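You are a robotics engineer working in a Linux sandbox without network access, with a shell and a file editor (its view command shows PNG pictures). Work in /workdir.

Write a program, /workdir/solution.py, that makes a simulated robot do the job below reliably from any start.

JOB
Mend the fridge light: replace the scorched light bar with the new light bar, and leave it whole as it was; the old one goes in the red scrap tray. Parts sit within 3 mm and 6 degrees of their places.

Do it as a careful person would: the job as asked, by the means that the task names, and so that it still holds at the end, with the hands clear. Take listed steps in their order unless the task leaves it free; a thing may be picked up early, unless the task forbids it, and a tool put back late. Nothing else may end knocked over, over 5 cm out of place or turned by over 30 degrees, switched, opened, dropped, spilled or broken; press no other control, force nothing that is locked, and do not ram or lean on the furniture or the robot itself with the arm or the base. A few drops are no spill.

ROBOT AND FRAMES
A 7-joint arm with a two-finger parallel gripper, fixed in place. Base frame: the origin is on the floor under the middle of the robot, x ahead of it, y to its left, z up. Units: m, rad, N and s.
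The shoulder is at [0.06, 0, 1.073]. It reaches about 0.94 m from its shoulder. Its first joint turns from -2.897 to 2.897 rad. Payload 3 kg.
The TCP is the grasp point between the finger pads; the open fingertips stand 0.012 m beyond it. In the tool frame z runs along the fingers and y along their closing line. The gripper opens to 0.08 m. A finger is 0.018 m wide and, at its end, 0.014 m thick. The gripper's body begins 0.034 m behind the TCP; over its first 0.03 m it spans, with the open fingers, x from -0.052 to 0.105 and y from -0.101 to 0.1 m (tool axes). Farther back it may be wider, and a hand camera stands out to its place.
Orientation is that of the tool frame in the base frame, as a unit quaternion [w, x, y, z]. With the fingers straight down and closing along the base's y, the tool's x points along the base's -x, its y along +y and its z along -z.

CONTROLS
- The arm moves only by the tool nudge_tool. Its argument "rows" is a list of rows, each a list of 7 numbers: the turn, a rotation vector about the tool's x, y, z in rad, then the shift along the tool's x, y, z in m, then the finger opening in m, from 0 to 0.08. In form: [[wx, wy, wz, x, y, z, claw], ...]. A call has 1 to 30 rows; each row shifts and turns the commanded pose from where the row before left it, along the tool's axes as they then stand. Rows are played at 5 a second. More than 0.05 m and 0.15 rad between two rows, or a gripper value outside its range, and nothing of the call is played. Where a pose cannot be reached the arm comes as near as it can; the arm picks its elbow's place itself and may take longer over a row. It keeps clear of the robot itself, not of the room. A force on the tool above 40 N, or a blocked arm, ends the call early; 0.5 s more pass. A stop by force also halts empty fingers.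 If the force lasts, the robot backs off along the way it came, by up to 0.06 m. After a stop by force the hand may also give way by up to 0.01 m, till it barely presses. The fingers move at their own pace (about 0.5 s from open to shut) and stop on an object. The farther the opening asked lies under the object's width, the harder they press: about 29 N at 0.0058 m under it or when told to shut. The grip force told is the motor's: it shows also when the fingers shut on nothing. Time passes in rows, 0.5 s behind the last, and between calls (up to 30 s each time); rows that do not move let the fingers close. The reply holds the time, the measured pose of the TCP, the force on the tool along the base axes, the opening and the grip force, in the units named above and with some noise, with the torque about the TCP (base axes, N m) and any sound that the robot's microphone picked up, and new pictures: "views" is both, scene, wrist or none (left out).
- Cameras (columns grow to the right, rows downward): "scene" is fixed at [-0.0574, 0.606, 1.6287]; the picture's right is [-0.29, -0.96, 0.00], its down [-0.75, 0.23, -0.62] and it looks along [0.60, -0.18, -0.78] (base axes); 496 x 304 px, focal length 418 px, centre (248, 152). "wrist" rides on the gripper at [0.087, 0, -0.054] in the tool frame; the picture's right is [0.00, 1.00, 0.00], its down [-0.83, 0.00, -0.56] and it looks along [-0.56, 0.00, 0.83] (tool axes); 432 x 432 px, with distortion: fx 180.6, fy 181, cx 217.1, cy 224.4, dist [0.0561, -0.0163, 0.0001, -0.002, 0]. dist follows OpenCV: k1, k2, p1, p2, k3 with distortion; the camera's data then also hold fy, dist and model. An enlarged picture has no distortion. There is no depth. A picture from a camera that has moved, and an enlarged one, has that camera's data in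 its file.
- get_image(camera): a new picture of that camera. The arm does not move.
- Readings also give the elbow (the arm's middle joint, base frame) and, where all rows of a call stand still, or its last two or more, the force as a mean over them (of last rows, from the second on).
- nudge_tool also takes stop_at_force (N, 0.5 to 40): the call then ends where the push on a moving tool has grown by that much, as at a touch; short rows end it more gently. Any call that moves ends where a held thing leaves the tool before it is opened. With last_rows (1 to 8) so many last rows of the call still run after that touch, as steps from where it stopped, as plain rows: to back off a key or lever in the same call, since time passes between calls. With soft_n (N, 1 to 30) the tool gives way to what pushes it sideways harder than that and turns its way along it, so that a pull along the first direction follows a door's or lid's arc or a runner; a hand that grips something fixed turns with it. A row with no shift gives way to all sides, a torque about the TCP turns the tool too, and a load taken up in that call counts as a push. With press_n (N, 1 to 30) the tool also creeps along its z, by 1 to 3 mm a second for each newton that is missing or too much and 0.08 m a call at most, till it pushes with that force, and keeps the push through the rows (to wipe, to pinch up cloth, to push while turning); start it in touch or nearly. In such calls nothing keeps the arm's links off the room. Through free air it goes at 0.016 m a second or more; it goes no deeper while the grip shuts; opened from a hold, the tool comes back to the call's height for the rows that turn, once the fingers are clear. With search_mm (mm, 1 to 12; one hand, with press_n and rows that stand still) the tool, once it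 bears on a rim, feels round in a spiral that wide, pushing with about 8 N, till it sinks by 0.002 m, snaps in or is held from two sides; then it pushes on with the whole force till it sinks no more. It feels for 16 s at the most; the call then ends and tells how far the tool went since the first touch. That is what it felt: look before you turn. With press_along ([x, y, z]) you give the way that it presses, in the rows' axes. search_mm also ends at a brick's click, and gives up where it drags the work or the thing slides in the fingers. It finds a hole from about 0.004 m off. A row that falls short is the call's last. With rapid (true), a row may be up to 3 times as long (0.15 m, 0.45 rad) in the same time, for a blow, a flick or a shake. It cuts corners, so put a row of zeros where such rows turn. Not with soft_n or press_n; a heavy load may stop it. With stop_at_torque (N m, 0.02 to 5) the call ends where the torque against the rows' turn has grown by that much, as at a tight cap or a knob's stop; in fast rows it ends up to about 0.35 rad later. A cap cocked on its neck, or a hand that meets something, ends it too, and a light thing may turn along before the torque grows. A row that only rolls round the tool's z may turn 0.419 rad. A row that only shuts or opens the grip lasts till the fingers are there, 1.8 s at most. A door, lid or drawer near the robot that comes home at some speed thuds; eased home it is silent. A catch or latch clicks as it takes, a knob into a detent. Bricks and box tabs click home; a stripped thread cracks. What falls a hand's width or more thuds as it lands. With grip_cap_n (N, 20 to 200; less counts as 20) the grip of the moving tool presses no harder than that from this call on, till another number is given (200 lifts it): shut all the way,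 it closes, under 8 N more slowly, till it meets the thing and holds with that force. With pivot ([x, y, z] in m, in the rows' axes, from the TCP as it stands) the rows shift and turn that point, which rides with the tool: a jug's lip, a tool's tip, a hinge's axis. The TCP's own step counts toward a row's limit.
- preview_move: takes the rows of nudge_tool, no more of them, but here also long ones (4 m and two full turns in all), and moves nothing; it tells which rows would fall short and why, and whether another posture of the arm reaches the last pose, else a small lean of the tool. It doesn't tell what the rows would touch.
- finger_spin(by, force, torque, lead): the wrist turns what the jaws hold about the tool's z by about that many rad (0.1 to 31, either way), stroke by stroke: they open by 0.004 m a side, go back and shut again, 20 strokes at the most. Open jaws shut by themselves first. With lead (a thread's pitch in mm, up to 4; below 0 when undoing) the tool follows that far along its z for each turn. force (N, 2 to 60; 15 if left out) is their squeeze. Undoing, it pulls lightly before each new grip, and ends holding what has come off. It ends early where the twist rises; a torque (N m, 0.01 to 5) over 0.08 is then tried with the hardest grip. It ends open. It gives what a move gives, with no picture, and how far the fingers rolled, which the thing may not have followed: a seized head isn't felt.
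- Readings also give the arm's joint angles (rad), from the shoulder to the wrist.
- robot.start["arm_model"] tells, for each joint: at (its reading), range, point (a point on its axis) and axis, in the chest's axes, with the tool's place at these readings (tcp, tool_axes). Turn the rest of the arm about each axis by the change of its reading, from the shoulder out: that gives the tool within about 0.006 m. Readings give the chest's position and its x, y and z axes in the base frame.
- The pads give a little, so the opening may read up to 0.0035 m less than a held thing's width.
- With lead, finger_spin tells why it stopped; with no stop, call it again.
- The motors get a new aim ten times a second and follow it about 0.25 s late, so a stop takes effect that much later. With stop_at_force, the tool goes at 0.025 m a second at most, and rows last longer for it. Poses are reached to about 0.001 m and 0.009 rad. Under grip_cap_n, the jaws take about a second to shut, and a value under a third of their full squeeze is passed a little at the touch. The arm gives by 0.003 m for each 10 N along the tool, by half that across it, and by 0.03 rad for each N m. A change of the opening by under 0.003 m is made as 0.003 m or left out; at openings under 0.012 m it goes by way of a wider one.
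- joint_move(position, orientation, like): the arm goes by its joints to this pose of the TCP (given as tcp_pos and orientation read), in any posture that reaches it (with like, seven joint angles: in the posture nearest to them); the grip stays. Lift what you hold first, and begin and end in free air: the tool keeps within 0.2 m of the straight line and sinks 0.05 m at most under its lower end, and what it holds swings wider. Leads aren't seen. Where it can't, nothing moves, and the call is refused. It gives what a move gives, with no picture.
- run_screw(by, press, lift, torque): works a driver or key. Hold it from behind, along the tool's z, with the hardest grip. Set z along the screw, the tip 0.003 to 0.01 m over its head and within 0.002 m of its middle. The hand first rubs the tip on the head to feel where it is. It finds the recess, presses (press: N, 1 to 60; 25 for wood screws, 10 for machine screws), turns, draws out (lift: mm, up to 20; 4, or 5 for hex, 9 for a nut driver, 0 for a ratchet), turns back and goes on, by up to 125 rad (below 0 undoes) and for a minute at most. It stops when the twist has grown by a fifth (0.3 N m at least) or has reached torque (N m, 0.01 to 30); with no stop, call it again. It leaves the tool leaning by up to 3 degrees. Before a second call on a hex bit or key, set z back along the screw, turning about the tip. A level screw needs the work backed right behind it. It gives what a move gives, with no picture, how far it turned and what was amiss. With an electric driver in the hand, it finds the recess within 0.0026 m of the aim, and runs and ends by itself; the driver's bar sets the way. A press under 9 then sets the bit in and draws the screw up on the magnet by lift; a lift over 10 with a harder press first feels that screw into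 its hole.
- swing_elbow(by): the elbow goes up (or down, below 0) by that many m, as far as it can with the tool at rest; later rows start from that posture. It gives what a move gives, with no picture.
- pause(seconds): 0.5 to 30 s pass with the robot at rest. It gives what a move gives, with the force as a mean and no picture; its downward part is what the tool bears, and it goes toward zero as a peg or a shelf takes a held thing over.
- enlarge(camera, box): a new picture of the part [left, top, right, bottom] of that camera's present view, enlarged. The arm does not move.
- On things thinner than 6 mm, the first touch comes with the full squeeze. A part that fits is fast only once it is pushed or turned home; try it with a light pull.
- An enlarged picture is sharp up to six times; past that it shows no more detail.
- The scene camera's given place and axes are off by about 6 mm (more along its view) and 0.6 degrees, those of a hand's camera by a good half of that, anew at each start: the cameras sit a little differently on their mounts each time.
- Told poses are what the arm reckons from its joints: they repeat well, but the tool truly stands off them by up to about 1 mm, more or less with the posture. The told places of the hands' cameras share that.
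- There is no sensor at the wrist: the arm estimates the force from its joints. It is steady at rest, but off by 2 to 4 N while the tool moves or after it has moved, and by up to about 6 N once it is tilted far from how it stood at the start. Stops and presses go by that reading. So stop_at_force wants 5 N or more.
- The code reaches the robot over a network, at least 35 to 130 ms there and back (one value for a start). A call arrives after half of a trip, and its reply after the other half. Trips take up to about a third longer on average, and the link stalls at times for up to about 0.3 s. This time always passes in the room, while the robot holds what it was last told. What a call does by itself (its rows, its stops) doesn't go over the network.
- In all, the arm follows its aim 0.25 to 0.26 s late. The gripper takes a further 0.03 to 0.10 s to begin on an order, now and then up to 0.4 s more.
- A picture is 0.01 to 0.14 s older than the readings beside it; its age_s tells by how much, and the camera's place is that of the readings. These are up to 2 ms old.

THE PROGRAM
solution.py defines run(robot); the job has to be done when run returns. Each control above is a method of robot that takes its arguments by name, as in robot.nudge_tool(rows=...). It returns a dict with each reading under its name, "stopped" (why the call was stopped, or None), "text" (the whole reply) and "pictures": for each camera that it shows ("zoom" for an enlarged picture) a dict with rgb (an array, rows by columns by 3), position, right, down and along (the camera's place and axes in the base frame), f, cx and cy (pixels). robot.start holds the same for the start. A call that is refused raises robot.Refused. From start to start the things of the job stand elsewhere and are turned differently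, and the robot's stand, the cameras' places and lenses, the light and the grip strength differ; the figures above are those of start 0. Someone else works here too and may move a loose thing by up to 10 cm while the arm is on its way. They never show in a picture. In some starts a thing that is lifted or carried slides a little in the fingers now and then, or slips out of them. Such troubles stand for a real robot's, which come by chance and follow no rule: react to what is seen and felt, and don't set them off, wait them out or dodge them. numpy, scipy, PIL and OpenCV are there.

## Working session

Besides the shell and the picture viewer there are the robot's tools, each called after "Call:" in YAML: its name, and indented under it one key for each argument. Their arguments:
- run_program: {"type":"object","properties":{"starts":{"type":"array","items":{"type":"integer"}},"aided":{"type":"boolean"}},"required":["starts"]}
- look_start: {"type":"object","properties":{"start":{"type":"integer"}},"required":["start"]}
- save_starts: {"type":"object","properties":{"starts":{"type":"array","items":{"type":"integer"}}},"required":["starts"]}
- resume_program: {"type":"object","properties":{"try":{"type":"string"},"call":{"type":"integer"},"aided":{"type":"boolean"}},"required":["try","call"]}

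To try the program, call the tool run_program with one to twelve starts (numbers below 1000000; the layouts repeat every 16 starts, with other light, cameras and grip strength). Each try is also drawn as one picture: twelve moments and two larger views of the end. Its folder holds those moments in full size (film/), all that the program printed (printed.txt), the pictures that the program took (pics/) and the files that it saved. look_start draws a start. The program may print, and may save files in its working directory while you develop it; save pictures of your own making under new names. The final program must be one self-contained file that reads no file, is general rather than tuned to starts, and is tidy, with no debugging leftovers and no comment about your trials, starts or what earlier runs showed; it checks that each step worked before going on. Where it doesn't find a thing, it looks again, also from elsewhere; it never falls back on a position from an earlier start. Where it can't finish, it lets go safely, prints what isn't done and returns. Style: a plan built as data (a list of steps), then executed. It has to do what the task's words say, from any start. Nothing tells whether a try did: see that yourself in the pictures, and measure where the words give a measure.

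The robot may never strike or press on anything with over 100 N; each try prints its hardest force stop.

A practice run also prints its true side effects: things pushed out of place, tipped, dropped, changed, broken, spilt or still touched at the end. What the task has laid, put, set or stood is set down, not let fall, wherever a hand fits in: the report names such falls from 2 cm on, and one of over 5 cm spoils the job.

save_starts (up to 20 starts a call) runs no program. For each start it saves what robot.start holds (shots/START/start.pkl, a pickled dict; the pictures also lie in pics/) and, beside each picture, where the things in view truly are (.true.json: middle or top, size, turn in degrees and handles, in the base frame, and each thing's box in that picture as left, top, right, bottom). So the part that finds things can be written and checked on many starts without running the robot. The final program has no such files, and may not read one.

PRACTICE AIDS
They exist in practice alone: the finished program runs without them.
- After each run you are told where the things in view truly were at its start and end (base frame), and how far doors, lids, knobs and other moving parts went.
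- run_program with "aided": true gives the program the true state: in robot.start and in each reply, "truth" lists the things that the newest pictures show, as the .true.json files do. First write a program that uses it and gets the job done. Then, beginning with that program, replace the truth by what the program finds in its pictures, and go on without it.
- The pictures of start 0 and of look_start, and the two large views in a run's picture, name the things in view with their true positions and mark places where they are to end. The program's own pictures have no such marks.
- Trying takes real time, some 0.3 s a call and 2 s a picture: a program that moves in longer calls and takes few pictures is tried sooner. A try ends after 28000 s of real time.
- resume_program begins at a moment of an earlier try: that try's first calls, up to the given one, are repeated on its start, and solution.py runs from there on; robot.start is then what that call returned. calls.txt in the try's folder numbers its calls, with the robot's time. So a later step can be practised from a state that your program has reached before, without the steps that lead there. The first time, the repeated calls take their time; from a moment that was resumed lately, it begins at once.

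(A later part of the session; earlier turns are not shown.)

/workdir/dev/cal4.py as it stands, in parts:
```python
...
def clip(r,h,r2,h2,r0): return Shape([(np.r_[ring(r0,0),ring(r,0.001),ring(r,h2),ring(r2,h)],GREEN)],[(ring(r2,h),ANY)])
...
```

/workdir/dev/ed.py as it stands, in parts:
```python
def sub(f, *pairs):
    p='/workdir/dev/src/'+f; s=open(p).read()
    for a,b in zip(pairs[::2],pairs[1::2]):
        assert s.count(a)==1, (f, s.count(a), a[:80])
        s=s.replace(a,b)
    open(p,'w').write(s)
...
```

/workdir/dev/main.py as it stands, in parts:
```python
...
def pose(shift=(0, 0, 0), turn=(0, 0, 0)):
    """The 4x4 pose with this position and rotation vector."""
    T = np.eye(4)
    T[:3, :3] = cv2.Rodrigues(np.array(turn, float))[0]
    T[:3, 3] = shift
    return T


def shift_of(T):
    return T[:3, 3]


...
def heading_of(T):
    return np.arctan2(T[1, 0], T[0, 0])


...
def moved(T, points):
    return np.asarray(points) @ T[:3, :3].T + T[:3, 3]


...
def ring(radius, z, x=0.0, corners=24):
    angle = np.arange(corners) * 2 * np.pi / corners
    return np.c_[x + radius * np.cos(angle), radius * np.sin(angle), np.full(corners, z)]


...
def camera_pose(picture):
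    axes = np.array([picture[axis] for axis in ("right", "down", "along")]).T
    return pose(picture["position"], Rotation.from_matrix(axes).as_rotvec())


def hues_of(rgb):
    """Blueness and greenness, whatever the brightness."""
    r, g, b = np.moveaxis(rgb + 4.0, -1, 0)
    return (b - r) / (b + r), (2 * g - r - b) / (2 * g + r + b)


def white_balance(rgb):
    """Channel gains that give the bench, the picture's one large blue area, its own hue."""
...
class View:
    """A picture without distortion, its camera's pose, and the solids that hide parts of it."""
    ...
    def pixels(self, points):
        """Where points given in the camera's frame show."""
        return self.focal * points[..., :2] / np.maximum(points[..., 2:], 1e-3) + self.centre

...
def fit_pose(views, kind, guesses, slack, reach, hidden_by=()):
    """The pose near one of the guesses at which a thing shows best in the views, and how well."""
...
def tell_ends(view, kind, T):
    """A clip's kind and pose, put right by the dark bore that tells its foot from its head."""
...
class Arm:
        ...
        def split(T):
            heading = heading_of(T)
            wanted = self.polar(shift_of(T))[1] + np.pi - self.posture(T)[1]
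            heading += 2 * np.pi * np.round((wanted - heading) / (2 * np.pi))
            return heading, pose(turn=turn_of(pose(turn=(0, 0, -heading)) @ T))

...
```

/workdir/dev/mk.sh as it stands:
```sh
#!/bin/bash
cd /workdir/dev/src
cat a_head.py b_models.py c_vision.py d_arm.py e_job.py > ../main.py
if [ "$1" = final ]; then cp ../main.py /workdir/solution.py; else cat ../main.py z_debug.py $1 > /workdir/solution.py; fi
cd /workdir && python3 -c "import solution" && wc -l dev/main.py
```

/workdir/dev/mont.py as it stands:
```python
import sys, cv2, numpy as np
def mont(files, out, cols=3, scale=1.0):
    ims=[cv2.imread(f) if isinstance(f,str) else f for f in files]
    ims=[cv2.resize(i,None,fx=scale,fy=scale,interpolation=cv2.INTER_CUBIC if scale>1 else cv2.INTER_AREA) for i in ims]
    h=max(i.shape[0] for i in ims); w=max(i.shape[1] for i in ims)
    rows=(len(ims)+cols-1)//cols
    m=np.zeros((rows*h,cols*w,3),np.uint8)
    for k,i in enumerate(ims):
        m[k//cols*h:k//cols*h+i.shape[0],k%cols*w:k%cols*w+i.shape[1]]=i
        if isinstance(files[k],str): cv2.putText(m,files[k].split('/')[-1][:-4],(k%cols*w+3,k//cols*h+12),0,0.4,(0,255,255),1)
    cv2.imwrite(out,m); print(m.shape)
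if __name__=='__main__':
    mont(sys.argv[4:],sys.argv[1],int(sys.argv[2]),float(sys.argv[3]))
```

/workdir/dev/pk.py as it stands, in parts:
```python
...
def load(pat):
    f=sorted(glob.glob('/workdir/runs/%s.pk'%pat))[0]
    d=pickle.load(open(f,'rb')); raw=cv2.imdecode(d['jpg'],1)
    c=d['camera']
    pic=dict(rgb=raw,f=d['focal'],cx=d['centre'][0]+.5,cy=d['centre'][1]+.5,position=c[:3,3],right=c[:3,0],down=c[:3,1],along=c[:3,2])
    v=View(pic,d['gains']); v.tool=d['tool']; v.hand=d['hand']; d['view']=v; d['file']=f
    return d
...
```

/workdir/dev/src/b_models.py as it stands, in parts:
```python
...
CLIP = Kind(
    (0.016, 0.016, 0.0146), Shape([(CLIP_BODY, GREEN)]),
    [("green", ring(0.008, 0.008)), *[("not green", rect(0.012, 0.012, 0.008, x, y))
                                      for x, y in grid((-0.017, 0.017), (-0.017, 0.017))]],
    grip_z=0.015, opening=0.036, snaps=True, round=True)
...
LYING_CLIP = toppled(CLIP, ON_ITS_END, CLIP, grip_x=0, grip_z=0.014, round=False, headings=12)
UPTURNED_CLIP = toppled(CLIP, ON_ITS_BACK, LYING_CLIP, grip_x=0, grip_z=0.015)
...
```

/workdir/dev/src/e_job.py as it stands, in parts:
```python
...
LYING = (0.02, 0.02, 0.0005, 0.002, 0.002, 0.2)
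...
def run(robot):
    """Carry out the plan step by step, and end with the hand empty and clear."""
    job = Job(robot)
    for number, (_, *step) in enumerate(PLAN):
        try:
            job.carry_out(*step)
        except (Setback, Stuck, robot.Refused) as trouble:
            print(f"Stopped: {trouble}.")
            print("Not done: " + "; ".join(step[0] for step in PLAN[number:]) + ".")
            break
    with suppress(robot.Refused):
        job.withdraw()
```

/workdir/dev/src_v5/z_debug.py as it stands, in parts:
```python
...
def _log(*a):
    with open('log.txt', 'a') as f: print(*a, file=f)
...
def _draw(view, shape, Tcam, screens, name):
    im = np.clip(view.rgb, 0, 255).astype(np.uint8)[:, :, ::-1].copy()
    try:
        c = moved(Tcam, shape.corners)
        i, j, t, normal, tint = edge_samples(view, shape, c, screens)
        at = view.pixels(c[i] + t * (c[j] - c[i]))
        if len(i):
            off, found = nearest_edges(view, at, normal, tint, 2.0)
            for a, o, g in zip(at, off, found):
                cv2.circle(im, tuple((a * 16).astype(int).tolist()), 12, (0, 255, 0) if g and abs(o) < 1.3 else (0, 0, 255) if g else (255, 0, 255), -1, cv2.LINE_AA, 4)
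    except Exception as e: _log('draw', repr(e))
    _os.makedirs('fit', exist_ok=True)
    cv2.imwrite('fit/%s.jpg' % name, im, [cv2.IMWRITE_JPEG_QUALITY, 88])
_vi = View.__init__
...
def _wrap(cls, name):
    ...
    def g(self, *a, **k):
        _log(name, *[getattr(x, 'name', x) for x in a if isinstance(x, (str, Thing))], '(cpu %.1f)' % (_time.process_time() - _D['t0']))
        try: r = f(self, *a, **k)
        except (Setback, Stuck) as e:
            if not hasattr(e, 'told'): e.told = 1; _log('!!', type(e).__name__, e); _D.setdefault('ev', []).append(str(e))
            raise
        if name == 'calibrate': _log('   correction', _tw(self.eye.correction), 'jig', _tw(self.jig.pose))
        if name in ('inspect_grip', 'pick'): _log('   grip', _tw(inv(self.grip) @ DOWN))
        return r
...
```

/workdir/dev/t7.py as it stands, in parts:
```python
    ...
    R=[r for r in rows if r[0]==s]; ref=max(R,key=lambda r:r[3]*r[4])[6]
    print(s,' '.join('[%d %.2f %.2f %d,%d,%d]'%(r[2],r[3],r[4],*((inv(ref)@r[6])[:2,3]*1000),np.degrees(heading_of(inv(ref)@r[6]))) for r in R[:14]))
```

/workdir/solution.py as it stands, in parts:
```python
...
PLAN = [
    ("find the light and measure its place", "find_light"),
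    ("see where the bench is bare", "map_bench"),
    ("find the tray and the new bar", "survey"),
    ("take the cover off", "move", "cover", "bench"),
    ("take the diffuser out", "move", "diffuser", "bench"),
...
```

```bash
cd /workdir; cat > dev/sup.py <<'EOF'
import glob,pickle,collections,numpy as np,sys
N={'NEW_BAR':'new light bar','SCORCHED_BAR':'scorched light bar','REFLECTOR':'reflector','DIFFUSER':'diffuser','CLIP':'push clip','COVER':'light cover','TRAY':'red scrap tray','COVERED_JIG':'light cover'}
G=collections.defaultdict(list)
for f in glob.glob('runs/%s/fit/*.pk'%sys.argv[1]):
    d=pickle.load(open(f,'rb'))
    if d['name'] not in N or d['slack'][0]==0.002: continue
    tr=[np.linalg.norm(np.array(t.get('centre',t.get('top')))[:2]-d['T'][:2,3]) for t in d['truth'] or [] if t['name']==N[d['name']]]
    real=bool(tr) and bool(min(tr)<0.02)
    G[d['name'],d['slack'][0],d['reach'],real].append(d['sup'])
for k in sorted(G):
    v=np.sort(G[k]); print(k,len(v),(v[:6] if k[3] else v[-4:]).round(2))
EOF
python3 dev/sup.py "04[012]_*"
```

```text
('CLIP', 0.003, 0.002, True) 127 [0.65 0.84 0.84 0.86 0.87 0.89]
('CLIP', 0.005, 0.004, True) 1 [0.66]
('CLIP', 0.02, 0.004, True) 5 [0.77 0.89 0.97 1.   1.  ]
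('CLIP', 0.02, 0.006, True) 139 [0.12 0.22 0.26 0.34 0.75 1.  ]
('CLIP', 0.02, 0.012, False) 19 [0. 0. 0. 0.]
('CLIP', 0.02, 0.012, True) 8 [0.   0.17 1.   1.   1.   1.  ]
('COVER', 0.003, 0.002, True) 63 [0.64 0.67 0.71 0.74 0.74 0.75]
('COVER', 0.005, 0.004, True) 5 [0.66 0.98 1.   1.   1.  ]
('COVER', 0.02, 0.006, False) 1 [0.]
('COVER', 0.02, 0.006, True) 65 [0.79 1.   1.   1.   1.   1.  ]
('COVER', 0.02, 0.012, True) 2 [1. 1.]
('COVERED_JIG', 0.02, 0.012, True) 33 [0.62 0.66 0.68 0.7  0.7  0.76]
('DIFFUSER', 0.003, 0.002, True) 64 [0.64 0.64 0.65 0.69 0.76 0.79]
('DIFFUSER', 0.005, 0.004, True) 5 [0.68 0.84 0.84 0.93 1.  ]
('DIFFUSER', 0.005, 0.006, True) 1 [0.85]
('DIFFUSER', 0.02, 0.006, False) 2 [0. 0.]
('DIFFUSER', 0.02, 0.006, True) 64 [0.96 0.96 0.97 0.98 0.98 0.99]
('DIFFUSER', 0.02, 0.012, False) 16 [0. 0. 0. 0.]
('DIFFUSER', 0.02, 0.012, True) 3 [0.96 0.98 0.98]
('NEW_BAR', 0.003, 0.002, True) 39 [0.35 0.63 0.71 0.77 0.84 0.85]
('NEW_BAR', 0.005, 0.004, True) 3 [0.92 1.   1.  ]
('NEW_BAR', 0.02, 0.006, False) 1 [0.]
('NEW_BAR', 0.02, 0.006, True) 49 [0.75 0.77 0.78 0.78 0.79 0.79]
('NEW_BAR', 0.02, 0.012, True) 34 [0.81 0.85 0.87 0.91 0.91 0.93]
('REFLECTOR', 0.003, 0.002, True) 64 [0.32 0.65 0.67 0.72 0.74 0.74]
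('REFLECTOR', 0.005, 0.004, True) 7 [0.82 0.83 0.84 0.86 0.87 0.88]
('REFLECTOR', 0.02, 0.006, True) 64 [0.64 0.64 0.65 0.65 0.65 0.65]
('SCORCHED_BAR', 0.003, 0.002, True) 31 [0.85 0.86 0.86 0.87 0.89 0.9 ]
('SCORCHED_BAR', 0.02, 0.006, True) 31 [0.68 0.68 0.69 0.69 0.7  0.7 ]
('TRAY', 0.02, 0.006, True) 31 [0.17 0.95 0.96 0.97 0.97 0.97]
('TRAY', 0.02, 0.012, False) 4 [0.02 0.06 0.39 0.85]
('TRAY', 0.02, 0.012, True) 32 [0.67 0.69 0.7  0.79 0.82 0.87]
```

```bash
cd /workdir; PYTHONPATH=dev python3 - <<'EOF'
from ed import *
sub('e_job.py',
"""        except (Setback, Stuck, robot.Refused) as trouble:
            print(f"Stopped: {trouble}.")
            print("Not done: " + "; ".join(step[0] for step in PLAN[number:]) + ".")
            break
""",
"""        except Exception as trouble:  # whatever it is, the hand still has to be left safe
            print(f"Stopped: {trouble}.")
            print("Not done: " + "; ".join(step[0] for step in PLAN[number:]) + ".")
            break
    else:
        print("The light is mended and the scorched bar is in the scrap tray.")
""")
sub('z_debug.py', "        except (Setback, Stuck) as e:\n", "        except Exception as e:\n            if not isinstance(e, (Setback, Stuck)): _log(_tb.format_exc())\n")
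EOF
dev/mk.sh final; cp solution.py dev/final_v1.py; rm -rf dev/src_v6; cp -r dev/src dev/src_v6; awk 'length>100' solution.py; grep -n -i "start\b\|trial\|debug\|open(" solution.py | head -20
```

```text
1547 dev/main.py
653:        self.lens = robot.start["pictures"]["wrist"]
690:        self.robot, self.reading = robot, robot.start
693:        model = robot.start["arm_model"]
694:        self.shoulder = np.add(robot.start["chest position"], model["point"][0])
761:        for start, end in zip([self.aim, *path], path):
762:            (heading, lean), (end_heading, end_lean) = split(start), split(end)
763:            shift, swing = shift_of(end) - shift_of(start), end_heading - heading
767:            poses += [pose(shift_of(start) + t * shift, (0, 0, heading + t * swing))
1046:        picture = self.robot.start["pictures"]["scene"]
1059:        """Take this for the jig's pose, with the light as it is at the start."""
1526:                start = arm.aim
1527:                arm.feel_towards(raised(start, self.bench - start[2, 3]), step=0.005)
1528:                self.let_go(self.held.kind.opening, start)
```

Call:
run_program:
  starts: [1000,1001,1002,1003,1004,1005,1006,1007,1008,1009,1010,1011]

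```text
start 1000: the program ran to its end; ended at 443 s after 258 calls; force stops 0; side effects: none; picture: runs/043_start1000/film.png
truly, at the start (base frame, m): new light bar middle [0.43, 0.579, 0.746], turned 43.0 degrees; reflector middle [0.131, 0.626, 0.792], turned -45.0 degrees; diffuser middle [0.131, 0.626, 0.802], turned -45.0 degrees; push clip middle [0.091, 0.665, 0.804], turned -45.0 degrees; push clip middle [0.17, 0.586, 0.804], turned -45.0 degrees; light cover middle [0.131, 0.626, 0.795], turned -45.0 degrees; scorched light bar middle [0.131, 0.626, 0.78], turned -45.0 degrees; red scrap tray top [0.27, 0.483, 0.744], turned -147.0 degrees
truly, at the end (base frame, m): new light bar middle [0.131, 0.626, 0.78], turned -45.0 degrees; reflector middle [0.131, 0.626, 0.792], turned -45.0 degrees; diffuser middle [0.131, 0.626, 0.802], turned -45.0 degrees; push clip middle [0.091, 0.665, 0.804], turned -39.0 degrees; push clip middle [0.17, 0.586, 0.804], turned -50.0 degrees; light cover middle [0.131, 0.626, 0.795], turned -45.0 degrees; scorched light bar middle [0.271, 0.483, 0.75], turned 33.0 degrees; red scrap tray top [0.27, 0.483, 0.744], turned -147.0 degrees; scrap tray middle [0.27, 0.483, 0.752], turned -147.0 degrees; leaflet middle [0.27, 0.85, 0.873], turned -31.0 degrees
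The light is mended and the scorched bar is in the scrap tray.

start 1001: the program ran to its end; ended at 364 s after 212 calls; force stops 0; side effects: none; picture: runs/043_start1001/film.png
truly, at the start (base frame, m): new light bar middle [0.307, 0.55, 0.746], turned -134.0 degrees; reflector middle [0.308, 0.732, 0.792], turned -45.0 degrees; diffuser middle [0.308, 0.732, 0.802], turned -45.0 degrees; push clip middle [0.268, 0.771, 0.804], turned -45.0 degrees; light cover middle [0.308, 0.732, 0.795], turned -45.0 degrees; scorched light bar middle [0.308, 0.732, 0.78], turned -45.0 degrees; red scrap tray top [0.543, 0.554, 0.744], turned 119.0 degrees
truly, at the end (base frame, m): new light bar middle [0.308, 0.732, 0.78], turned -46.0 degrees; reflector middle [0.308, 0.732, 0.792], turned -45.0 degrees; diffuser middle [0.307, 0.733, 0.802], turned -45.0 degrees; push clip middle [0.268, 0.771, 0.804], turned -46.0 degrees; push clip middle [0.347, 0.692, 0.804], turned -22.0 degrees; light cover middle [0.308, 0.732, 0.795], turned -45.0 degrees; scorched light bar middle [0.544, 0.555, 0.75], turned -61.0 degrees; red scrap tray top [0.543, 0.554, 0.744], turned 119.0 degrees
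The light is mended and the scorched bar is in the scrap tray.

start 1002: the program ran to its end; ended at 357 s after 217 calls; force stops 0; side effects: none; picture: runs/043_start1002/film.png
truly, at the start (base frame, m): new light bar middle [0.503, 0.672, 0.746], turned -156.0 degrees; reflector middle [0.308, 0.732, 0.792], turned -45.0 degrees; diffuser middle [0.308, 0.732, 0.802], turned -45.0 degrees; push clip middle [0.268, 0.771, 0.804], turned -45.0 degrees; push clip middle [0.347, 0.692, 0.804], turned -45.0 degrees; light cover middle [0.308, 0.732, 0.795], turned -45.0 degrees; scorched light bar middle [0.308, 0.732, 0.78], turned -45.0 degrees; red scrap tray top [0.594, 0.498, 0.744], turned 40.0 degrees
truly, at the end (base frame, m): new light bar middle [0.308, 0.732, 0.78], turned 135.0 degrees; reflector middle [0.308, 0.732, 0.792], turned -45.0 degrees; diffuser middle [0.308, 0.733, 0.802], turned -45.0 degrees; push clip middle [0.268, 0.771, 0.804], turned -46.0 degrees; push clip middle [0.347, 0.692, 0.804], turned -46.0 degrees; light cover middle [0.308, 0.732, 0.795], turned -45.0 degrees; scorched light bar middle [0.594, 0.497, 0.75], turned 40.0 degrees; red scrap tray top [0.594, 0.498, 0.744], turned 40.0 degrees
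The light is mended and the scorched bar is in the scrap tray.

start 1003: the program ran to its end; ended at 339 s after 211 calls; force stops 1, the hardest at 40 N; side effects: none; picture: runs/043_start1003/film.png
truly, at the start (base frame, m): new light bar middle [0.717, 0.165, 0.746], turned -167.0 degrees; reflector middle [0.485, 0.5, 0.792], turned -90.0 degrees; diffuser middle [0.485, 0.5, 0.802], turned -90.0 degrees; push clip middle [0.485, 0.556, 0.804], turned -90.0 degrees; push clip middle [0.485, 0.444, 0.804], turned -90.0 degrees; light cover middle [0.485, 0.5, 0.795], turned -90.0 degrees; scorched light bar middle [0.485, 0.5, 0.78], turned -90.0 degrees; red scrap tray top [0.364, 0.325, 0.744], turned -75.0 degrees; scrap tray middle [0.364, 0.325, 0.752], turned -75.0 degrees
truly, at the end (base frame, m): new light bar middle [0.485, 0.499, 0.78], turned -91.0 degrees; reflector middle [0.486, 0.5, 0.792], turned -90.0 degrees; diffuser middle [0.486, 0.501, 0.802], turned -90.0 degrees; push clip middle [0.485, 0.556, 0.804], turned -90.0 degrees; push clip middle [0.485, 0.444, 0.804], turned -91.0 degrees; light cover middle [0.485, 0.5, 0.795], turned -90.0 degrees; scorched light bar middle [0.364, 0.326, 0.75], turned -76.0 degrees; red scrap tray top [0.364, 0.325, 0.744], turned -75.0 degrees; scrap tray middle [0.364, 0.325, 0.752], turned -75.0 degrees; leaflet middle [0.727, 0.506, 0.873], turned -91.0 degrees
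The light is mended and the scorched bar is in the scrap tray.

start 1004: the program ran to its end; ended at 343 s after 209 calls; force stops 0; side effects: none; picture: runs/043_start1004/film.png
truly, at the start (base frame, m): new light bar middle [0.441, 0.698, 0.746], turned -21.0 degrees; reflector middle [0.237, 0.732, 0.792], turned -45.0 degrees; diffuser middle [0.237, 0.732, 0.802], turned -45.0 degrees; push clip middle [0.197, 0.771, 0.804], turned -45.0 degrees; push clip middle [0.276, 0.692, 0.804], turned -45.0 degrees; light cover middle [0.237, 0.732, 0.795], turned -45.0 degrees; scorched light bar middle [0.237, 0.732, 0.78], turned -45.0 degrees; red scrap tray top [0.546, 0.554, 0.744], turned -123.0 degrees
truly, at the end (base frame, m): new light bar middle [0.237, 0.732, 0.78], turned -45.0 degrees; reflector middle [0.237, 0.732, 0.792], turned -45.0 degrees; diffuser middle [0.237, 0.732, 0.802], turned -45.0 degrees; push clip middle [0.197, 0.771, 0.804], turned -47.0 degrees; push clip middle [0.276, 0.692, 0.804], turned -46.0 degrees; light cover middle [0.237, 0.732, 0.795], turned -45.0 degrees; scorched light bar middle [0.547, 0.554, 0.75], turned -123.0 degrees; red scrap tray top [0.546, 0.554, 0.744], turned -123.0 degrees
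The light is mended and the scorched bar is in the scrap tray.

start 1005: the program ran to its end; ended at 343 s after 209 calls; force stops 0; side effects: none; picture: runs/043_start1005/film.png
truly, at the start (base frame, m): new light bar middle [0.509, 0.642, 0.746], turned -168.0 degrees; reflector middle [0.202, 0.697, 0.792], turned -45.0 degrees; diffuser middle [0.202, 0.697, 0.802], turned -45.0 degrees; push clip middle [0.162, 0.736, 0.804], turned -45.0 degrees; light cover middle [0.202, 0.697, 0.795], turned -45.0 degrees; red scrap tray top [0.338, 0.412, 0.744], turned -11.0 degrees; scrap tray middle [0.338, 0.412, 0.752], turned -11.0 degrees
truly, at the end (base frame, m): new light bar middle [0.201, 0.697, 0.78], turned 135.0 degrees; reflector middle [0.202, 0.697, 0.792], turned -45.0 degrees; diffuser middle [0.202, 0.697, 0.802], turned -45.0 degrees; push clip middle [0.162, 0.736, 0.804], turned -46.0 degrees; push clip middle [0.241, 0.657, 0.804], turned -45.0 degrees; light cover middle [0.202, 0.697, 0.795], turned -45.0 degrees; scorched light bar middle [0.337, 0.413, 0.75], turned -11.0 degrees; red scrap tray top [0.338, 0.412, 0.744], turned -11.0 degrees; scrap tray middle [0.338, 0.412, 0.752], turned -11.0 degrees
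The light is mended and the scorched bar is in the scrap tray.

start 1006: the program ran to its end; ended at 739 s after 352 calls; force stops 0; side effects: none; picture: runs/043_start1006/film.png
truly, at the start (base frame, m): new light bar middle [0.497, 0.573, 0.746], turned -5.0 degrees; reflector middle [0.307, 0.661, 0.792], turned -45.0 degrees; diffuser middle [0.307, 0.661, 0.802], turned -45.0 degrees; push clip middle [0.268, 0.701, 0.804], turned -45.0 degrees; push clip middle [0.347, 0.622, 0.804], turned -45.0 degrees; light cover middle [0.307, 0.661, 0.795], turned -45.0 degrees; scorched light bar middle [0.307, 0.661, 0.78], turned -45.0 degrees; red scrap tray top [0.424, 0.384, 0.744], turned -84.0 degrees; scrap tray middle [0.424, 0.384, 0.752], turned -84.0 degrees
truly, at the end (base frame, m): new light bar middle [0.308, 0.661, 0.78], turned -45.0 degrees; reflector middle [0.308, 0.662, 0.792], turned -45.0 degrees; diffuser middle [0.556, 0.485, 0.746], turned -45.0 degrees; push clip middle [0.492, 0.559, 0.748], turned -75.0 degrees; push clip middle [0.459, 0.654, 0.747], turned -47.0 degrees; light cover middle [0.148, 0.661, 0.761], turned -45.0 degrees; scorched light bar middle [0.424, 0.385, 0.75], turned -84.0 degrees; red scrap tray top [0.424, 0.384, 0.744], turned -84.0 degrees; scrap tray middle [0.424, 0.384, 0.752], turned -84.0 degrees
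Stopped: the second clip does not lie right.
Not done: push the second clip home; push the first clip home; put the diffuser back; snap the cover on.

start 1007: the program ran to its end; ended at 337 s after 210 calls; force stops 1, the hardest at 40 N; side effects: none; picture: runs/043_start1007/film.png
truly, at the start (base frame, m): new light bar middle [0.592, 0.335, 0.746], turned 106.0 degrees; reflector middle [0.485, 0.4, 0.792], turned -90.0 degrees; diffuser middle [0.485, 0.4, 0.802], turned -90.0 degrees; push clip middle [0.485, 0.456, 0.804], turned -90.0 degrees; push clip middle [0.485, 0.344, 0.804], turned -90.0 degrees; light cover middle [0.485, 0.4, 0.795], turned -90.0 degrees; red scrap tray top [0.649, 0.105, 0.744], turned 16.0 degrees; scrap tray middle [0.649, 0.105, 0.752], turned 16.0 degrees
truly, at the end (base frame, m): new light bar middle [0.485, 0.4, 0.78], turned 90.0 degrees; reflector middle [0.485, 0.399, 0.792], turned -91.0 degrees; diffuser middle [0.485, 0.4, 0.802], turned -90.0 degrees; push clip middle [0.485, 0.456, 0.804], turned -91.0 degrees; push clip middle [0.485, 0.344, 0.804], turned -91.0 degrees; light cover middle [0.485, 0.4, 0.795], turned -90.0 degrees; scorched light bar middle [0.649, 0.105, 0.75], turned -164.0 degrees; red scrap tray top [0.649, 0.105, 0.744], turned 16.0 degrees
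The light is mended and the scorched bar is in the scrap tray.

start 1008: the program ran to its end; ended at 424 s after 237 calls; force stops 0; side effects: none; picture: runs/043_start1008/film.png
truly, at the start (base frame, m): new light bar middle [0.74, 0.565, 0.746], turned 85.0 degrees; reflector middle [0.414, 0.626, 0.792], turned -45.0 degrees; diffuser middle [0.414, 0.626, 0.802], turned -45.0 degrees; push clip middle [0.374, 0.665, 0.804], turned -45.0 degrees; push clip middle [0.453, 0.586, 0.804], turned -45.0 degrees; light cover middle [0.414, 0.626, 0.795], turned -45.0 degrees; scorched light bar middle [0.414, 0.626, 0.78], turned -45.0 degrees; red scrap tray top [0.502, 0.373, 0.744], turned -63.0 degrees
truly, at the end (base frame, m): new light bar middle [0.414, 0.626, 0.78], turned -45.0 degrees; reflector middle [0.414, 0.626, 0.792], turned -45.0 degrees; diffuser middle [0.414, 0.625, 0.802], turned -45.0 degrees; push clip middle [0.374, 0.665, 0.804], turned -62.0 degrees; push clip middle [0.453, 0.586, 0.804], turned -45.0 degrees; light cover middle [0.414, 0.626, 0.795], turned -45.0 degrees; scorched light bar middle [0.503, 0.374, 0.75], turned -63.0 degrees; red scrap tray top [0.503, 0.373, 0.744], turned -63.0 degrees; scrap tray middle [0.503, 0.373, 0.752], turned -63.0 degrees; leaflet middle [0.581, 0.82, 0.873], turned -32.0 degrees
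The light is mended and the scorched bar is in the scrap tray.

start 1009: the program ran to its end; ended at 410 s after 224 calls; force stops 0; side effects: none; picture: runs/043_start1009/film.png
truly, at the start (base frame, m): new light bar middle [0.353, 0.588, 0.746], turned 34.0 degrees; reflector middle [0.272, 0.697, 0.792], turned -45.0 degrees; diffuser middle [0.272, 0.697, 0.802], turned -45.0 degrees; push clip middle [0.232, 0.736, 0.804], turned -45.0 degrees; push clip middle [0.312, 0.657, 0.804], turned -45.0 degrees; light cover middle [0.272, 0.697, 0.795], turned -45.0 degrees; scorched light bar middle [0.272, 0.697, 0.78], turned -45.0 degrees; red scrap tray top [0.603, 0.637, 0.744], turned -1.0 degrees
truly, at the end (base frame, m): new light bar middle [0.273, 0.697, 0.78], turned -45.0 degrees; reflector middle [0.273, 0.697, 0.792], turned -45.0 degrees; diffuser middle [0.272, 0.697, 0.802], turned -45.0 degrees; push clip middle [0.232, 0.736, 0.804], turned -44.0 degrees; push clip middle [0.312, 0.657, 0.804], turned -47.0 degrees; light cover middle [0.272, 0.697, 0.795], turned -45.0 degrees; scorched light bar middle [0.592, 0.633, 0.75], turned 170.0 degrees; red scrap tray top [0.603, 0.637, 0.744], turned -1.0 degrees
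The light is mended and the scorched bar is in the scrap tray.

start 1010: the program ran to its end; ended at 327 s after 209 calls; force stops 0; side effects: none; picture: runs/043_start1010/film.png
truly, at the start (base frame, m): new light bar middle [0.551, 0.542, 0.746], turned 44.0 degrees; reflector middle [0.343, 0.626, 0.792], turned -45.0 degrees; diffuser middle [0.343, 0.626, 0.802], turned -45.0 degrees; push clip middle [0.303, 0.665, 0.804], turned -45.0 degrees; push clip middle [0.383, 0.586, 0.804], turned -45.0 degrees; light cover middle [0.343, 0.626, 0.795], turned -45.0 degrees; scorched light bar middle [0.343, 0.626, 0.78], turned -45.0 degrees; red scrap tray top [0.473, 0.373, 0.744], turned -34.0 degrees; scrap tray middle [0.473, 0.373, 0.752], turned -34.0 degrees
truly, at the end (base frame, m): new light bar middle [0.343, 0.626, 0.78], turned -45.0 degrees; reflector middle [0.343, 0.626, 0.792], turned -45.0 degrees; diffuser middle [0.342, 0.626, 0.802], turned -45.0 degrees; push clip middle [0.303, 0.665, 0.804], turned -45.0 degrees; push clip middle [0.383, 0.586, 0.804], turned -46.0 degrees; light cover middle [0.343, 0.626, 0.795], turned -45.0 degrees; scorched light bar middle [0.472, 0.374, 0.75], turned -34.0 degrees; red scrap tray top [0.473, 0.373, 0.744], turned -34.0 degrees; scrap tray middle [0.473, 0.373, 0.752], turned -34.0 degrees
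The light is mended and the scorched bar is in the scrap tray.

start 1011: the program ran to its end; ended at 336 s after 209 calls; force stops 0; side effects: none; picture: runs/043_start1011/film.png
truly, at the start (base frame, m): new light bar middle [0.82, 0.13, 0.746], turned -174.0 degrees; reflector middle [0.635, 0.45, 0.792], turned -90.0 degrees; diffuser middle [0.635, 0.45, 0.802], turned -90.0 degrees; push clip middle [0.635, 0.506, 0.804], turned -90.0 degrees; push clip middle [0.635, 0.394, 0.804], turned -90.0 degrees; light cover middle [0.635, 0.45, 0.795], turned -90.0 degrees; scorched light bar middle [0.635, 0.45, 0.78], turned -90.0 degrees; red scrap tray top [0.598, 0.107, 0.744], turned -70.0 degrees; scrap tray middle [0.598, 0.107, 0.752], turned -70.0 degrees
truly, at the end (base frame, m): new light bar middle [0.635, 0.451, 0.78], turned -90.0 degrees; reflector middle [0.635, 0.451, 0.792], turned -90.0 degrees; diffuser middle [0.635, 0.451, 0.802], turned -90.0 degrees; push clip middle [0.635, 0.506, 0.804], turned -91.0 degrees; push clip middle [0.635, 0.394, 0.804], turned -91.0 degrees; light cover middle [0.635, 0.45, 0.795], turned -90.0 degrees; scorched light bar middle [0.599, 0.107, 0.75], turned -70.0 degrees; red scrap tray top [0.598, 0.107, 0.744], turned -70.0 degrees; leaflet middle [0.887, 0.422, 0.873], turned -75.0 degrees
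The light is mended and the scorched bar is in the scrap tray.
```

```bash
cd /workdir; dev/mk.sh; head -3 runs/043_start1006/calls.txt | cut -c1-200; wc -l runs/043_start1006/calls.txt; grep -n -i "left the tool" runs/043_start1006/calls.txt | cut -c1-200; ls runs/043_start1006/pics | grep png | tail -40 | tr '\n' ' '
```

```text
1547 dev/main.py
1 3.7 s nudge_tool
2 3.7 s enlarge
3 7.5 s enlarge
352 runs/043_start1006/calls.txt
150_zoom.png 157_zoom.png 160_zoom.png 167_zoom.png 174_zoom.png 176_zoom.png 185_zoom.png 186_zoom.png 190_zoom.png 191_zoom.png 204_zoom.png 206_zoom.png 218_zoom.png 221_zoom.png 234_zoom.png 242_zoom.png 243_zoom.png 246_zoom.png 247_zoom.png 259_zoom.png 262_zoom.png 275_zoom.png 287_zoom.png 289_zoom.png 302_zoom.png 316_zoom.png 318_zoom.png 330_zoom.png 332_zoom.png 333_zoom.png 336_zoom.png 337_zoom.png 352_zoom.png 366_zoom.png 368_zoom.png 380_zoom.png 382_zoom.png 383_zoom.png 387_zoom.png 388_zoom.png 
```

Call:
run_program:
  starts: [1006]
  aided: true

```text
start 1006: the program ran to its end; ended at 343 s after 209 calls; force stops 0; side effects: none; picture: runs/044_start1006/film.png
truly, at the start (base frame, m): new light bar middle [0.497, 0.573, 0.746], turned -5.0 degrees; reflector middle [0.307, 0.661, 0.792], turned -45.0 degrees; diffuser middle [0.307, 0.661, 0.802], turned -45.0 degrees; push clip middle [0.268, 0.701, 0.804], turned -45.0 degrees; push clip middle [0.347, 0.622, 0.804], turned -45.0 degrees; light cover middle [0.307, 0.661, 0.795], turned -45.0 degrees; scorched light bar middle [0.307, 0.661, 0.78], turned -45.0 degrees; red scrap tray top [0.424, 0.384, 0.744], turned -84.0 degrees; scrap tray middle [0.424, 0.384, 0.752], turned -84.0 degrees
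truly, at the end (base frame, m): new light bar middle [0.308, 0.662, 0.78], turned -45.0 degrees; reflector middle [0.308, 0.662, 0.792], turned -45.0 degrees; diffuser middle [0.308, 0.662, 0.802], turned -45.0 degrees; push clip middle [0.268, 0.701, 0.804], turned -41.0 degrees; push clip middle [0.347, 0.622, 0.804], turned -46.0 degrees; light cover middle [0.307, 0.661, 0.795], turned -45.0 degrees; scorched light bar middle [0.425, 0.385, 0.75], turned -84.0 degrees; red scrap tray top [0.424, 0.385, 0.744], turned -84.0 degrees; scrap tray middle [0.424, 0.385, 0.752], turned -84.0 degrees
The light is mended and the scorched bar is in the scrap tray.
calls 209 pics 49
```

```bash
cd /workdir; python3 dev/mont.py pics/m1.png 8 0.37 $(ls runs/043_start1006/pics/*_zoom.png | tail -38); sed -n '145,352p' runs/043_start1006/calls.txt | awk '{printf "%s:%s ", $1, substr($4,1,1)}'
```

```text
(800, 1280, 3)
145:e 146:n 147:e 148:n 149:n 150:n 151:n 152:n 153:n 154:n 155:e 156:e 157:n 158:n 159:e 160:e 161:n 162:n 163:n 164:n 165:n 166:n 167:n 168:n 169:n 170:n 171:e 172:n 173:e 174:n 175:n 176:n 177:n 178:n 179:n 180:n 181:n 182:n 183:n 184:e 185:n 186:e 187:n 188:n 189:n 190:n 191:n 192:n 193:n 194:n 195:n 196:n 197:n 198:e 199:n 200:n 201:n 202:n 203:n 204:n 205:e 206:e 207:n 208:n 209:e 210:e 211:n 212:n 213:n 214:n 215:n 216:n 217:n 218:n 219:n 220:n 221:e 222:n 223:e 224:n 225:n 226:n 227:n 228:n 229:n 230:n 231:n 232:n 233:n 234:n 235:e 236:n 237:n 238:n 239:n 240:n 241:n 242:n 243:n 244:n 245:n 246:e 247:n 248:e 249:n 250:n 251:n 252:n 253:n 254:n 255:n 256:n 257:n 258:n 259:n 260:e 261:n 262:n 263:n 264:n 265:n 266:n 267:n 268:n 269:n 270:n 271:n 272:n 273:e 274:n 275:e 276:n 277:n 278:n 279:n 280:n 281:n 282:n 283:n 284:n 285:n 286:e 287:n 288:e 289:e 290:n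 291:n 292:e 293:e 294:n 295:n 296:n 297:n 298:n 299:n 300:n 301:n 302:n 303:n 304:n 305:n 306:n 307:e 308:n 309:n 310:n 311:n 312:n 313:n 314:n 315:n 316:n 317:n 318:n 319:n 320:e 321:n 322:e 323:n 324:n 325:n 326:n 327:n 328:n 329:n 330:n 331:n 332:n 333:e 334:n 335:e 336:e 337:n 338:n 339:e 340:e 341:n 342:n 343:n 344:n 345:n 346:n 347:n 348:n 349:n 350:n 351:n 352:n 
```

View /workdir/pics/m1.png

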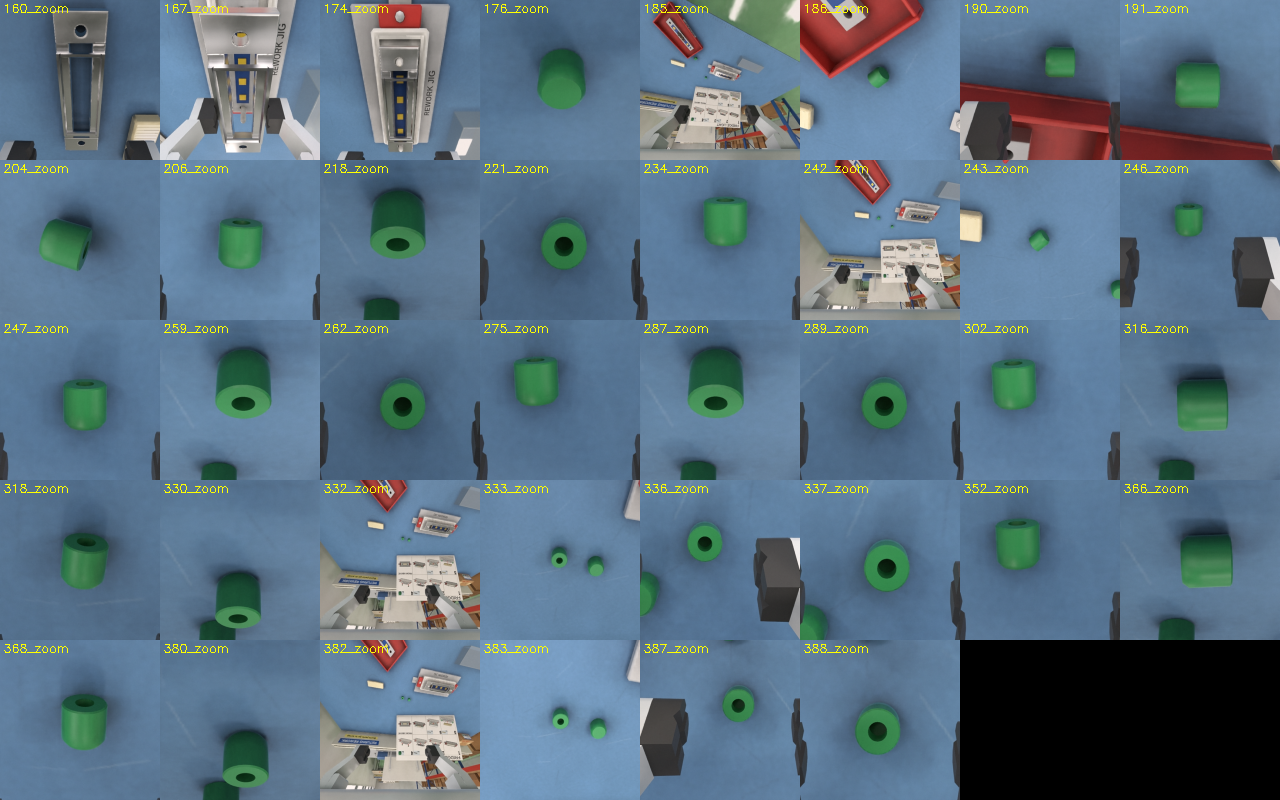

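```bash
cd /workdir/dev; cat > t10.py <<'EOF'
from pk import *
import json
run='/workdir/runs/043_start1006/pics/'
def pic(n,cam='zoom'):
    j=json.load(open(run+'%03d_%s.json'%(n,cam))); j['rgb']=cv2.imread(run+'%03d_%s.png'%(n,cam))[:,:,::-1]; return j
g=white_balance(pic(185)['rgb'])
mount=pose((0.087,0,-0.054))
for n in (191,204,206,218,221,234,247,259,262,275,287,289,302,316,318,330,337,352,366,368):
    p=pic(n); v=View(p,g)
    m=(hues_of(v.channels[...,:3])[1]>0.2); num,lab,st,cen=cv2.connectedComponentsWithStats(np.uint8(m)); k=1+st[1:,4].argmax()
    ray=v.camera[:3,:3]@np.r_[(cen[k]-v.centre)/v.focal,1]; P=shift_of(v.camera)+ray*(0.748-v.camera[2,3])/ray[2]
    guess=pose((*P[:2],0.74)); out=[]
    for name,kind in (('up',CLIP),('over',UPTURNED_CLIP),('lying',LYING_CLIP)):
        fits=[fit_pose([v],kind,[guess@pose(turn=(0,0,2*np.pi*k/kind.headings))],(0.02,0.02,0.003,0.002,0.002,0.2),0.006) for k in range(kind.headings)]
        fits.sort(key=lambda f:-f[1]); T,s=fits[0]
        k2,T2=tell_ends(v,kind,T)
        middle = inv(v.camera) @ T @ pose((0, 0, kind.size[2] / 2), (0, (kind is LYING_CLIP) * np.pi / 2, 0))
        facing = -shift_of(middle) @ middle[:3, 2] / norm(shift_of(middle))
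        out.append('%s %.2f f%.2f'%(name,s,facing)+(' h%.0f->%.0f %s'%(np.degrees(heading_of(T)),np.degrees(heading_of(T2)),[(int(np.degrees(heading_of(a))),round(float(b),2)) for a,b in fits[1:4]]) if name=='lying' else ' '+('up' if k2 is CLIP else 'over')))
    d=shift_of(v.camera)-P; z=(camera_pose(p))[:3,:3]@np.array([0,0.56,0.83])
    print(n,P[:2].round(3),'cam tilt %.0f az %.0f'%(np.degrees(np.arccos(d[2]/norm(d))),np.degrees(np.arctan2(d[1],d[0]))),'|',' | '.join(out))
EOF
python3 t10.py; cat /workdir/runs/043_start1006/pics/206_zoom.json | head -c 700
```

```text
191 [0.431 0.499] cam tilt 27 az 102 | up 0.40 f0.90 up | over 0.40 f0.90 up | lying 0.66 f-0.02 h-167->-167 [(-166, 0.66), (13, 0.61), (13, 0.6)]
204 [0.502 0.579] cam tilt 41 az -167 | up 0.32 f0.76 up | over 0.34 f0.77 up | lying 1.00 f-0.26 h-53->-53 [(-52, 1.0), (127, 0.66), (127, 0.66)]
206 [0.498 0.577] cam tilt 20 az 124 | up 0.50 f0.94 up | over 0.50 f0.94 up | lying 1.00 f-0.33 h-55->125 [(-55, 1.0), (-55, 1.0), (124, 0.82)]
218 [0.513 0.607] cam tilt 53 az -39 | up 0.89 f0.61 over | over 0.91 f0.61 over | lying 0.62 f-0.79 h137->-43 [(-43, 0.61), (-33, 0.6), (-33, 0.56)]
221 [0.507 0.606] cam tilt 13 az 19 | up 0.74 f0.98 over | over 0.97 f0.98 over | lying 0.40 f-0.21 h-150->-150 [(-118, 0.36), (-2, 0.36), (177, 0.36)]
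234 [0.491 0.559] cam tilt 16 az -0 | up 0.44 f0.96 up | over 0.49 f0.96 up | lying 1.00 f-0.27 h-177->-177 [(-177, 1.0), (-177, 1.0), (2, 0.82)]
247 [0.491 0.558] cam tilt 20 az 1 | up 0.46 f0.94 up | over 0.51 f0.94 up | lying 1.00 f-0.33 h-177->3 [(-176, 1.0), (-177, 1.0), (3, 0.85)]
259 [0.512 0.604] cam tilt 51 az -37 | up 0.95 f0.62 over | over 0.95 f0.63 over | lying 0.66 f0.77 h-42->-42 [(-32, 0.65), (-32, 0.64), (137, 0.63)]
262 [0.507 0.604] cam tilt 12 az 18 | up 0.87 f0.98 over | over 1.00 f0.98 over | lying 0.38 f-0.16 h-122->-122 [(-30, 0.36), (177, 0.35), (84, 0.34)]
275 [0.492 0.57 ] cam tilt 17 az -14 | up 0.44 f0.96 up | over 0.45 f0.96 up | lying 1.00 f-0.27 h-174->-174 [(-174, 1.0), (-174, 1.0), (5, 0.82)]
287 [0.513 0.607] cam tilt 52 az -39 | up 0.95 f0.62 over | over 0.95 f0.63 over | lying 0.66 f0.78 h-43->-43 [(136, 0.65), (-33, 0.62), (-33, 0.62)]
289 [0.507 0.605] cam tilt 13 az 20 | up 0.91 f0.98 over | over 0.97 f0.98 over | lying 0.38 f-0.17 h-122->-122 [(29, 0.38), (152, 0.36), (178, 0.36)]
302 [0.49 0.57] cam tilt 17 az -13 | up 0.43 f0.95 up | over 0.46 f0.96 up | lying 1.00 f-0.28 h-175->-175 [(-175, 1.0), (-175, 1.0), (4, 0.81)]
316 [0.504 0.611] cam tilt 55 az -37 | up 0.40 f0.58 up | over 0.34 f0.58 up | lying 0.80 f-0.01 h54->54 [(59, 0.75), (-121, 0.71), (59, 0.7)]
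318 [0.505 0.608] cam tilt 31 az -122 | up 0.71 f0.86 up | over 0.71 f0.86 up | lying 1.00 f-0.51 h53->53 [(53, 1.0), (53, 1.0), (-126, 0.87)]
330 [0.483 0.631] cam tilt 61 az -39 | up 0.84 f0.50 over | over 0.98 f0.50 over | lying 0.64 f-0.87 h139->-41 [(145, 0.63), (-41, 0.56), (-34, 0.56)]
337 [0.481 0.627] cam tilt 13 az -1 | up 0.96 f0.98 over | over 0.98 f0.98 over | lying 0.41 f-0.13 h127->127 [(146, 0.39), (58, 0.38), (-125, 0.36)]
352 [0.49  0.569] cam tilt 18 az -12 | up 0.47 f0.95 up | over 0.43 f0.95 up | lying 1.00 f-0.29 h-176->-176 [(-175, 1.0), (-175, 1.0), (4, 0.81)]
366 [0.504 0.608] cam tilt 55 az -36 | up 0.36 f0.58 up | over 0.45 f0.58 up | lying 0.80 f-0.02 h55->55 [(59, 0.76), (59, 0.75), (-120, 0.69)]
368 [0.504 0.605] cam tilt 30 az -126 | up 0.71 f0.86 up | over 0.73 f0.87 up | lying 1.00 f-0.50 h54->54 [(54, 1.0), (54, 1.0), (-125, 0.87)]
{"position": [0.4689, 0.6209, 0.8974], "right": [0.7867, 0.6173, -0.0006], "down": [0.6143, -0.7828, 0.1004], "along": [0.0615, -0.0794, -0.995], "f": 1086.8, "cx": 245.9, "cy": -37.4, "age_s": 0.05}
```

```bash
cd /workdir/dev; cat > t11.py <<'EOF'
from pk import *
import json
cases=[]
run='/workdir/runs/043_start1006/pics/'
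def pic(n,cam='zoom'):
    j=json.load(open(run+'%03d_%s.json'%(n,cam))); j['rgb']=cv2.imread(run+'%03d_%s.png'%(n,cam))[:,:,::-1]; return j
g=white_balance(pic(185)['rgb'])
for n in (186,191,204,206,234,243,246,247,275,302,316,318,352,366,368):
    v=View(pic(n),g)
    m=(hues_of(v.channels[...,:3])[1]>0.2); num,lab,st,cen=cv2.connectedComponentsWithStats(np.uint8(m)); k=1+st[1:,4].argmax()
    ray=v.camera[:3,:3]@np.r_[(cen[k]-v.centre)/v.focal,1]; P=shift_of(v.camera)+ray*(0.748-v.camera[2,3])/ray[2]
    T,s=fit_pose([v],LYING_CLIP,[pose((*P[:2],0.74),(0,0,k*np.pi/6)) for k in range(12)],LYING,0.006)
    cases.append((str(n),v,T,[],None))
for f in sorted(glob.glob('/workdir/runs/0[234]*/fit/*_LYING_CLIP.pk')):
    d=pickle.load(open(f,'rb'))
    if d['sup']<0.6 or d.get('more'): continue
    d=load(f[len('/workdir/runs/'):-3])
    tr=[t for t in d.get('truth') or [] if t['name']=='push clip' and norm(np.array(t['centre'])[:2]-d['T'][:2,3])<0.012]
    if tr and abs(tr[0]['tilt']-90)<15: cases.append((f.split('/')[3][:3]+'_'+f.split('/')[3][9:]+'_'+f.split('/')[-1][:3],d['view'],d['T'],d['hidden'],tr[0]))
out=[]
for name,v,T,hid,tr in cases:
    fits=[fit_pose([v],LYING_CLIP,[T@pose(turn=(0,0,a))],LYING,0.002,hid) for a in (0,np.pi)]
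    out.append((name,v,fits,tr))
pickle.dump(out,open('t11.pk','wb')); print(len(out)); print(cases[-1][4])
EOF
python3 t11.py; cat > t12.py <<'EOF'
from pk import *
out=pickle.load(open('t11.pk','rb'))
rows=[]
for name,v,fits,tr in out:
    info=[]
    for T,s in fits:
        middle = inv(v.camera) @ T @ pose((0, 0, 0.008), (0, np.pi / 2, 0))
        info.append((-shift_of(middle) @ middle[:3, 2] / norm(shift_of(middle)),s,middle,T))
    info.sort(key=lambda i:i[0])   # first: hypothesis that the foot faces the camera
    (f,sf,middle,T),(_,sh,_,_)=info
    def samp(pts): return cv2.remap(v.rgb[...,1],v.pixels(moved(middle,[pts])).astype(np.float32),None,cv2.INTER_LINEAR)[0]
    z=-0.0073
    bore=np.median(samp(ring(0.0015,z))); rim=np.median(samp(ring(0.0053,z)))
    disc=samp(np.vstack([ring(r,z) for r in (0.0008,0.0016,0.0024)]))
    c=v.pixels(shift_of(middle)); h=int(0.013*v.focal/middle[2,3])
    crop=cv2.resize(cv2.getRectSubPix(np.clip(v.rgb,0,255).astype(np.uint8)[:,:,::-1].copy(),(2*h,2*h),tuple(c.tolist())),(106,106))
    im=np.zeros((142,106,3),np.uint8); im[36:]=crop
    for k,t in enumerate(('f%.2f d%.0f'%(-f,middle[2,3]*100),'F%.2f H%.2f'%(sf,sh),'%.2f %.2f'%(bore/rim,np.percentile(disc,15)/rim))): cv2.putText(im,t,(1,10+12*k),0,0.38,(255,255,255),1,cv2.LINE_AA)
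    rows.append((-f,im))
rows=[r[1] for r in sorted(rows,key=lambda r:r[0])]
while len(rows)%13: rows.append(rows[0]*0)
cv2.imwrite('/workdir/pics/m1.png',np.vstack([np.hstack(rows[i:i+13]) for i in range(0,len(rows),13)]))
EOF
python3 t12.py
```

```text
63
{'name': 'push clip', 'centre': [0.351, 0.511, 0.748], 'size': [0.016, 0.016, 0.015], 'yaw': -38.0, 'tilt': 87, 'foot_top_z': [0.737, 0.758]}
```

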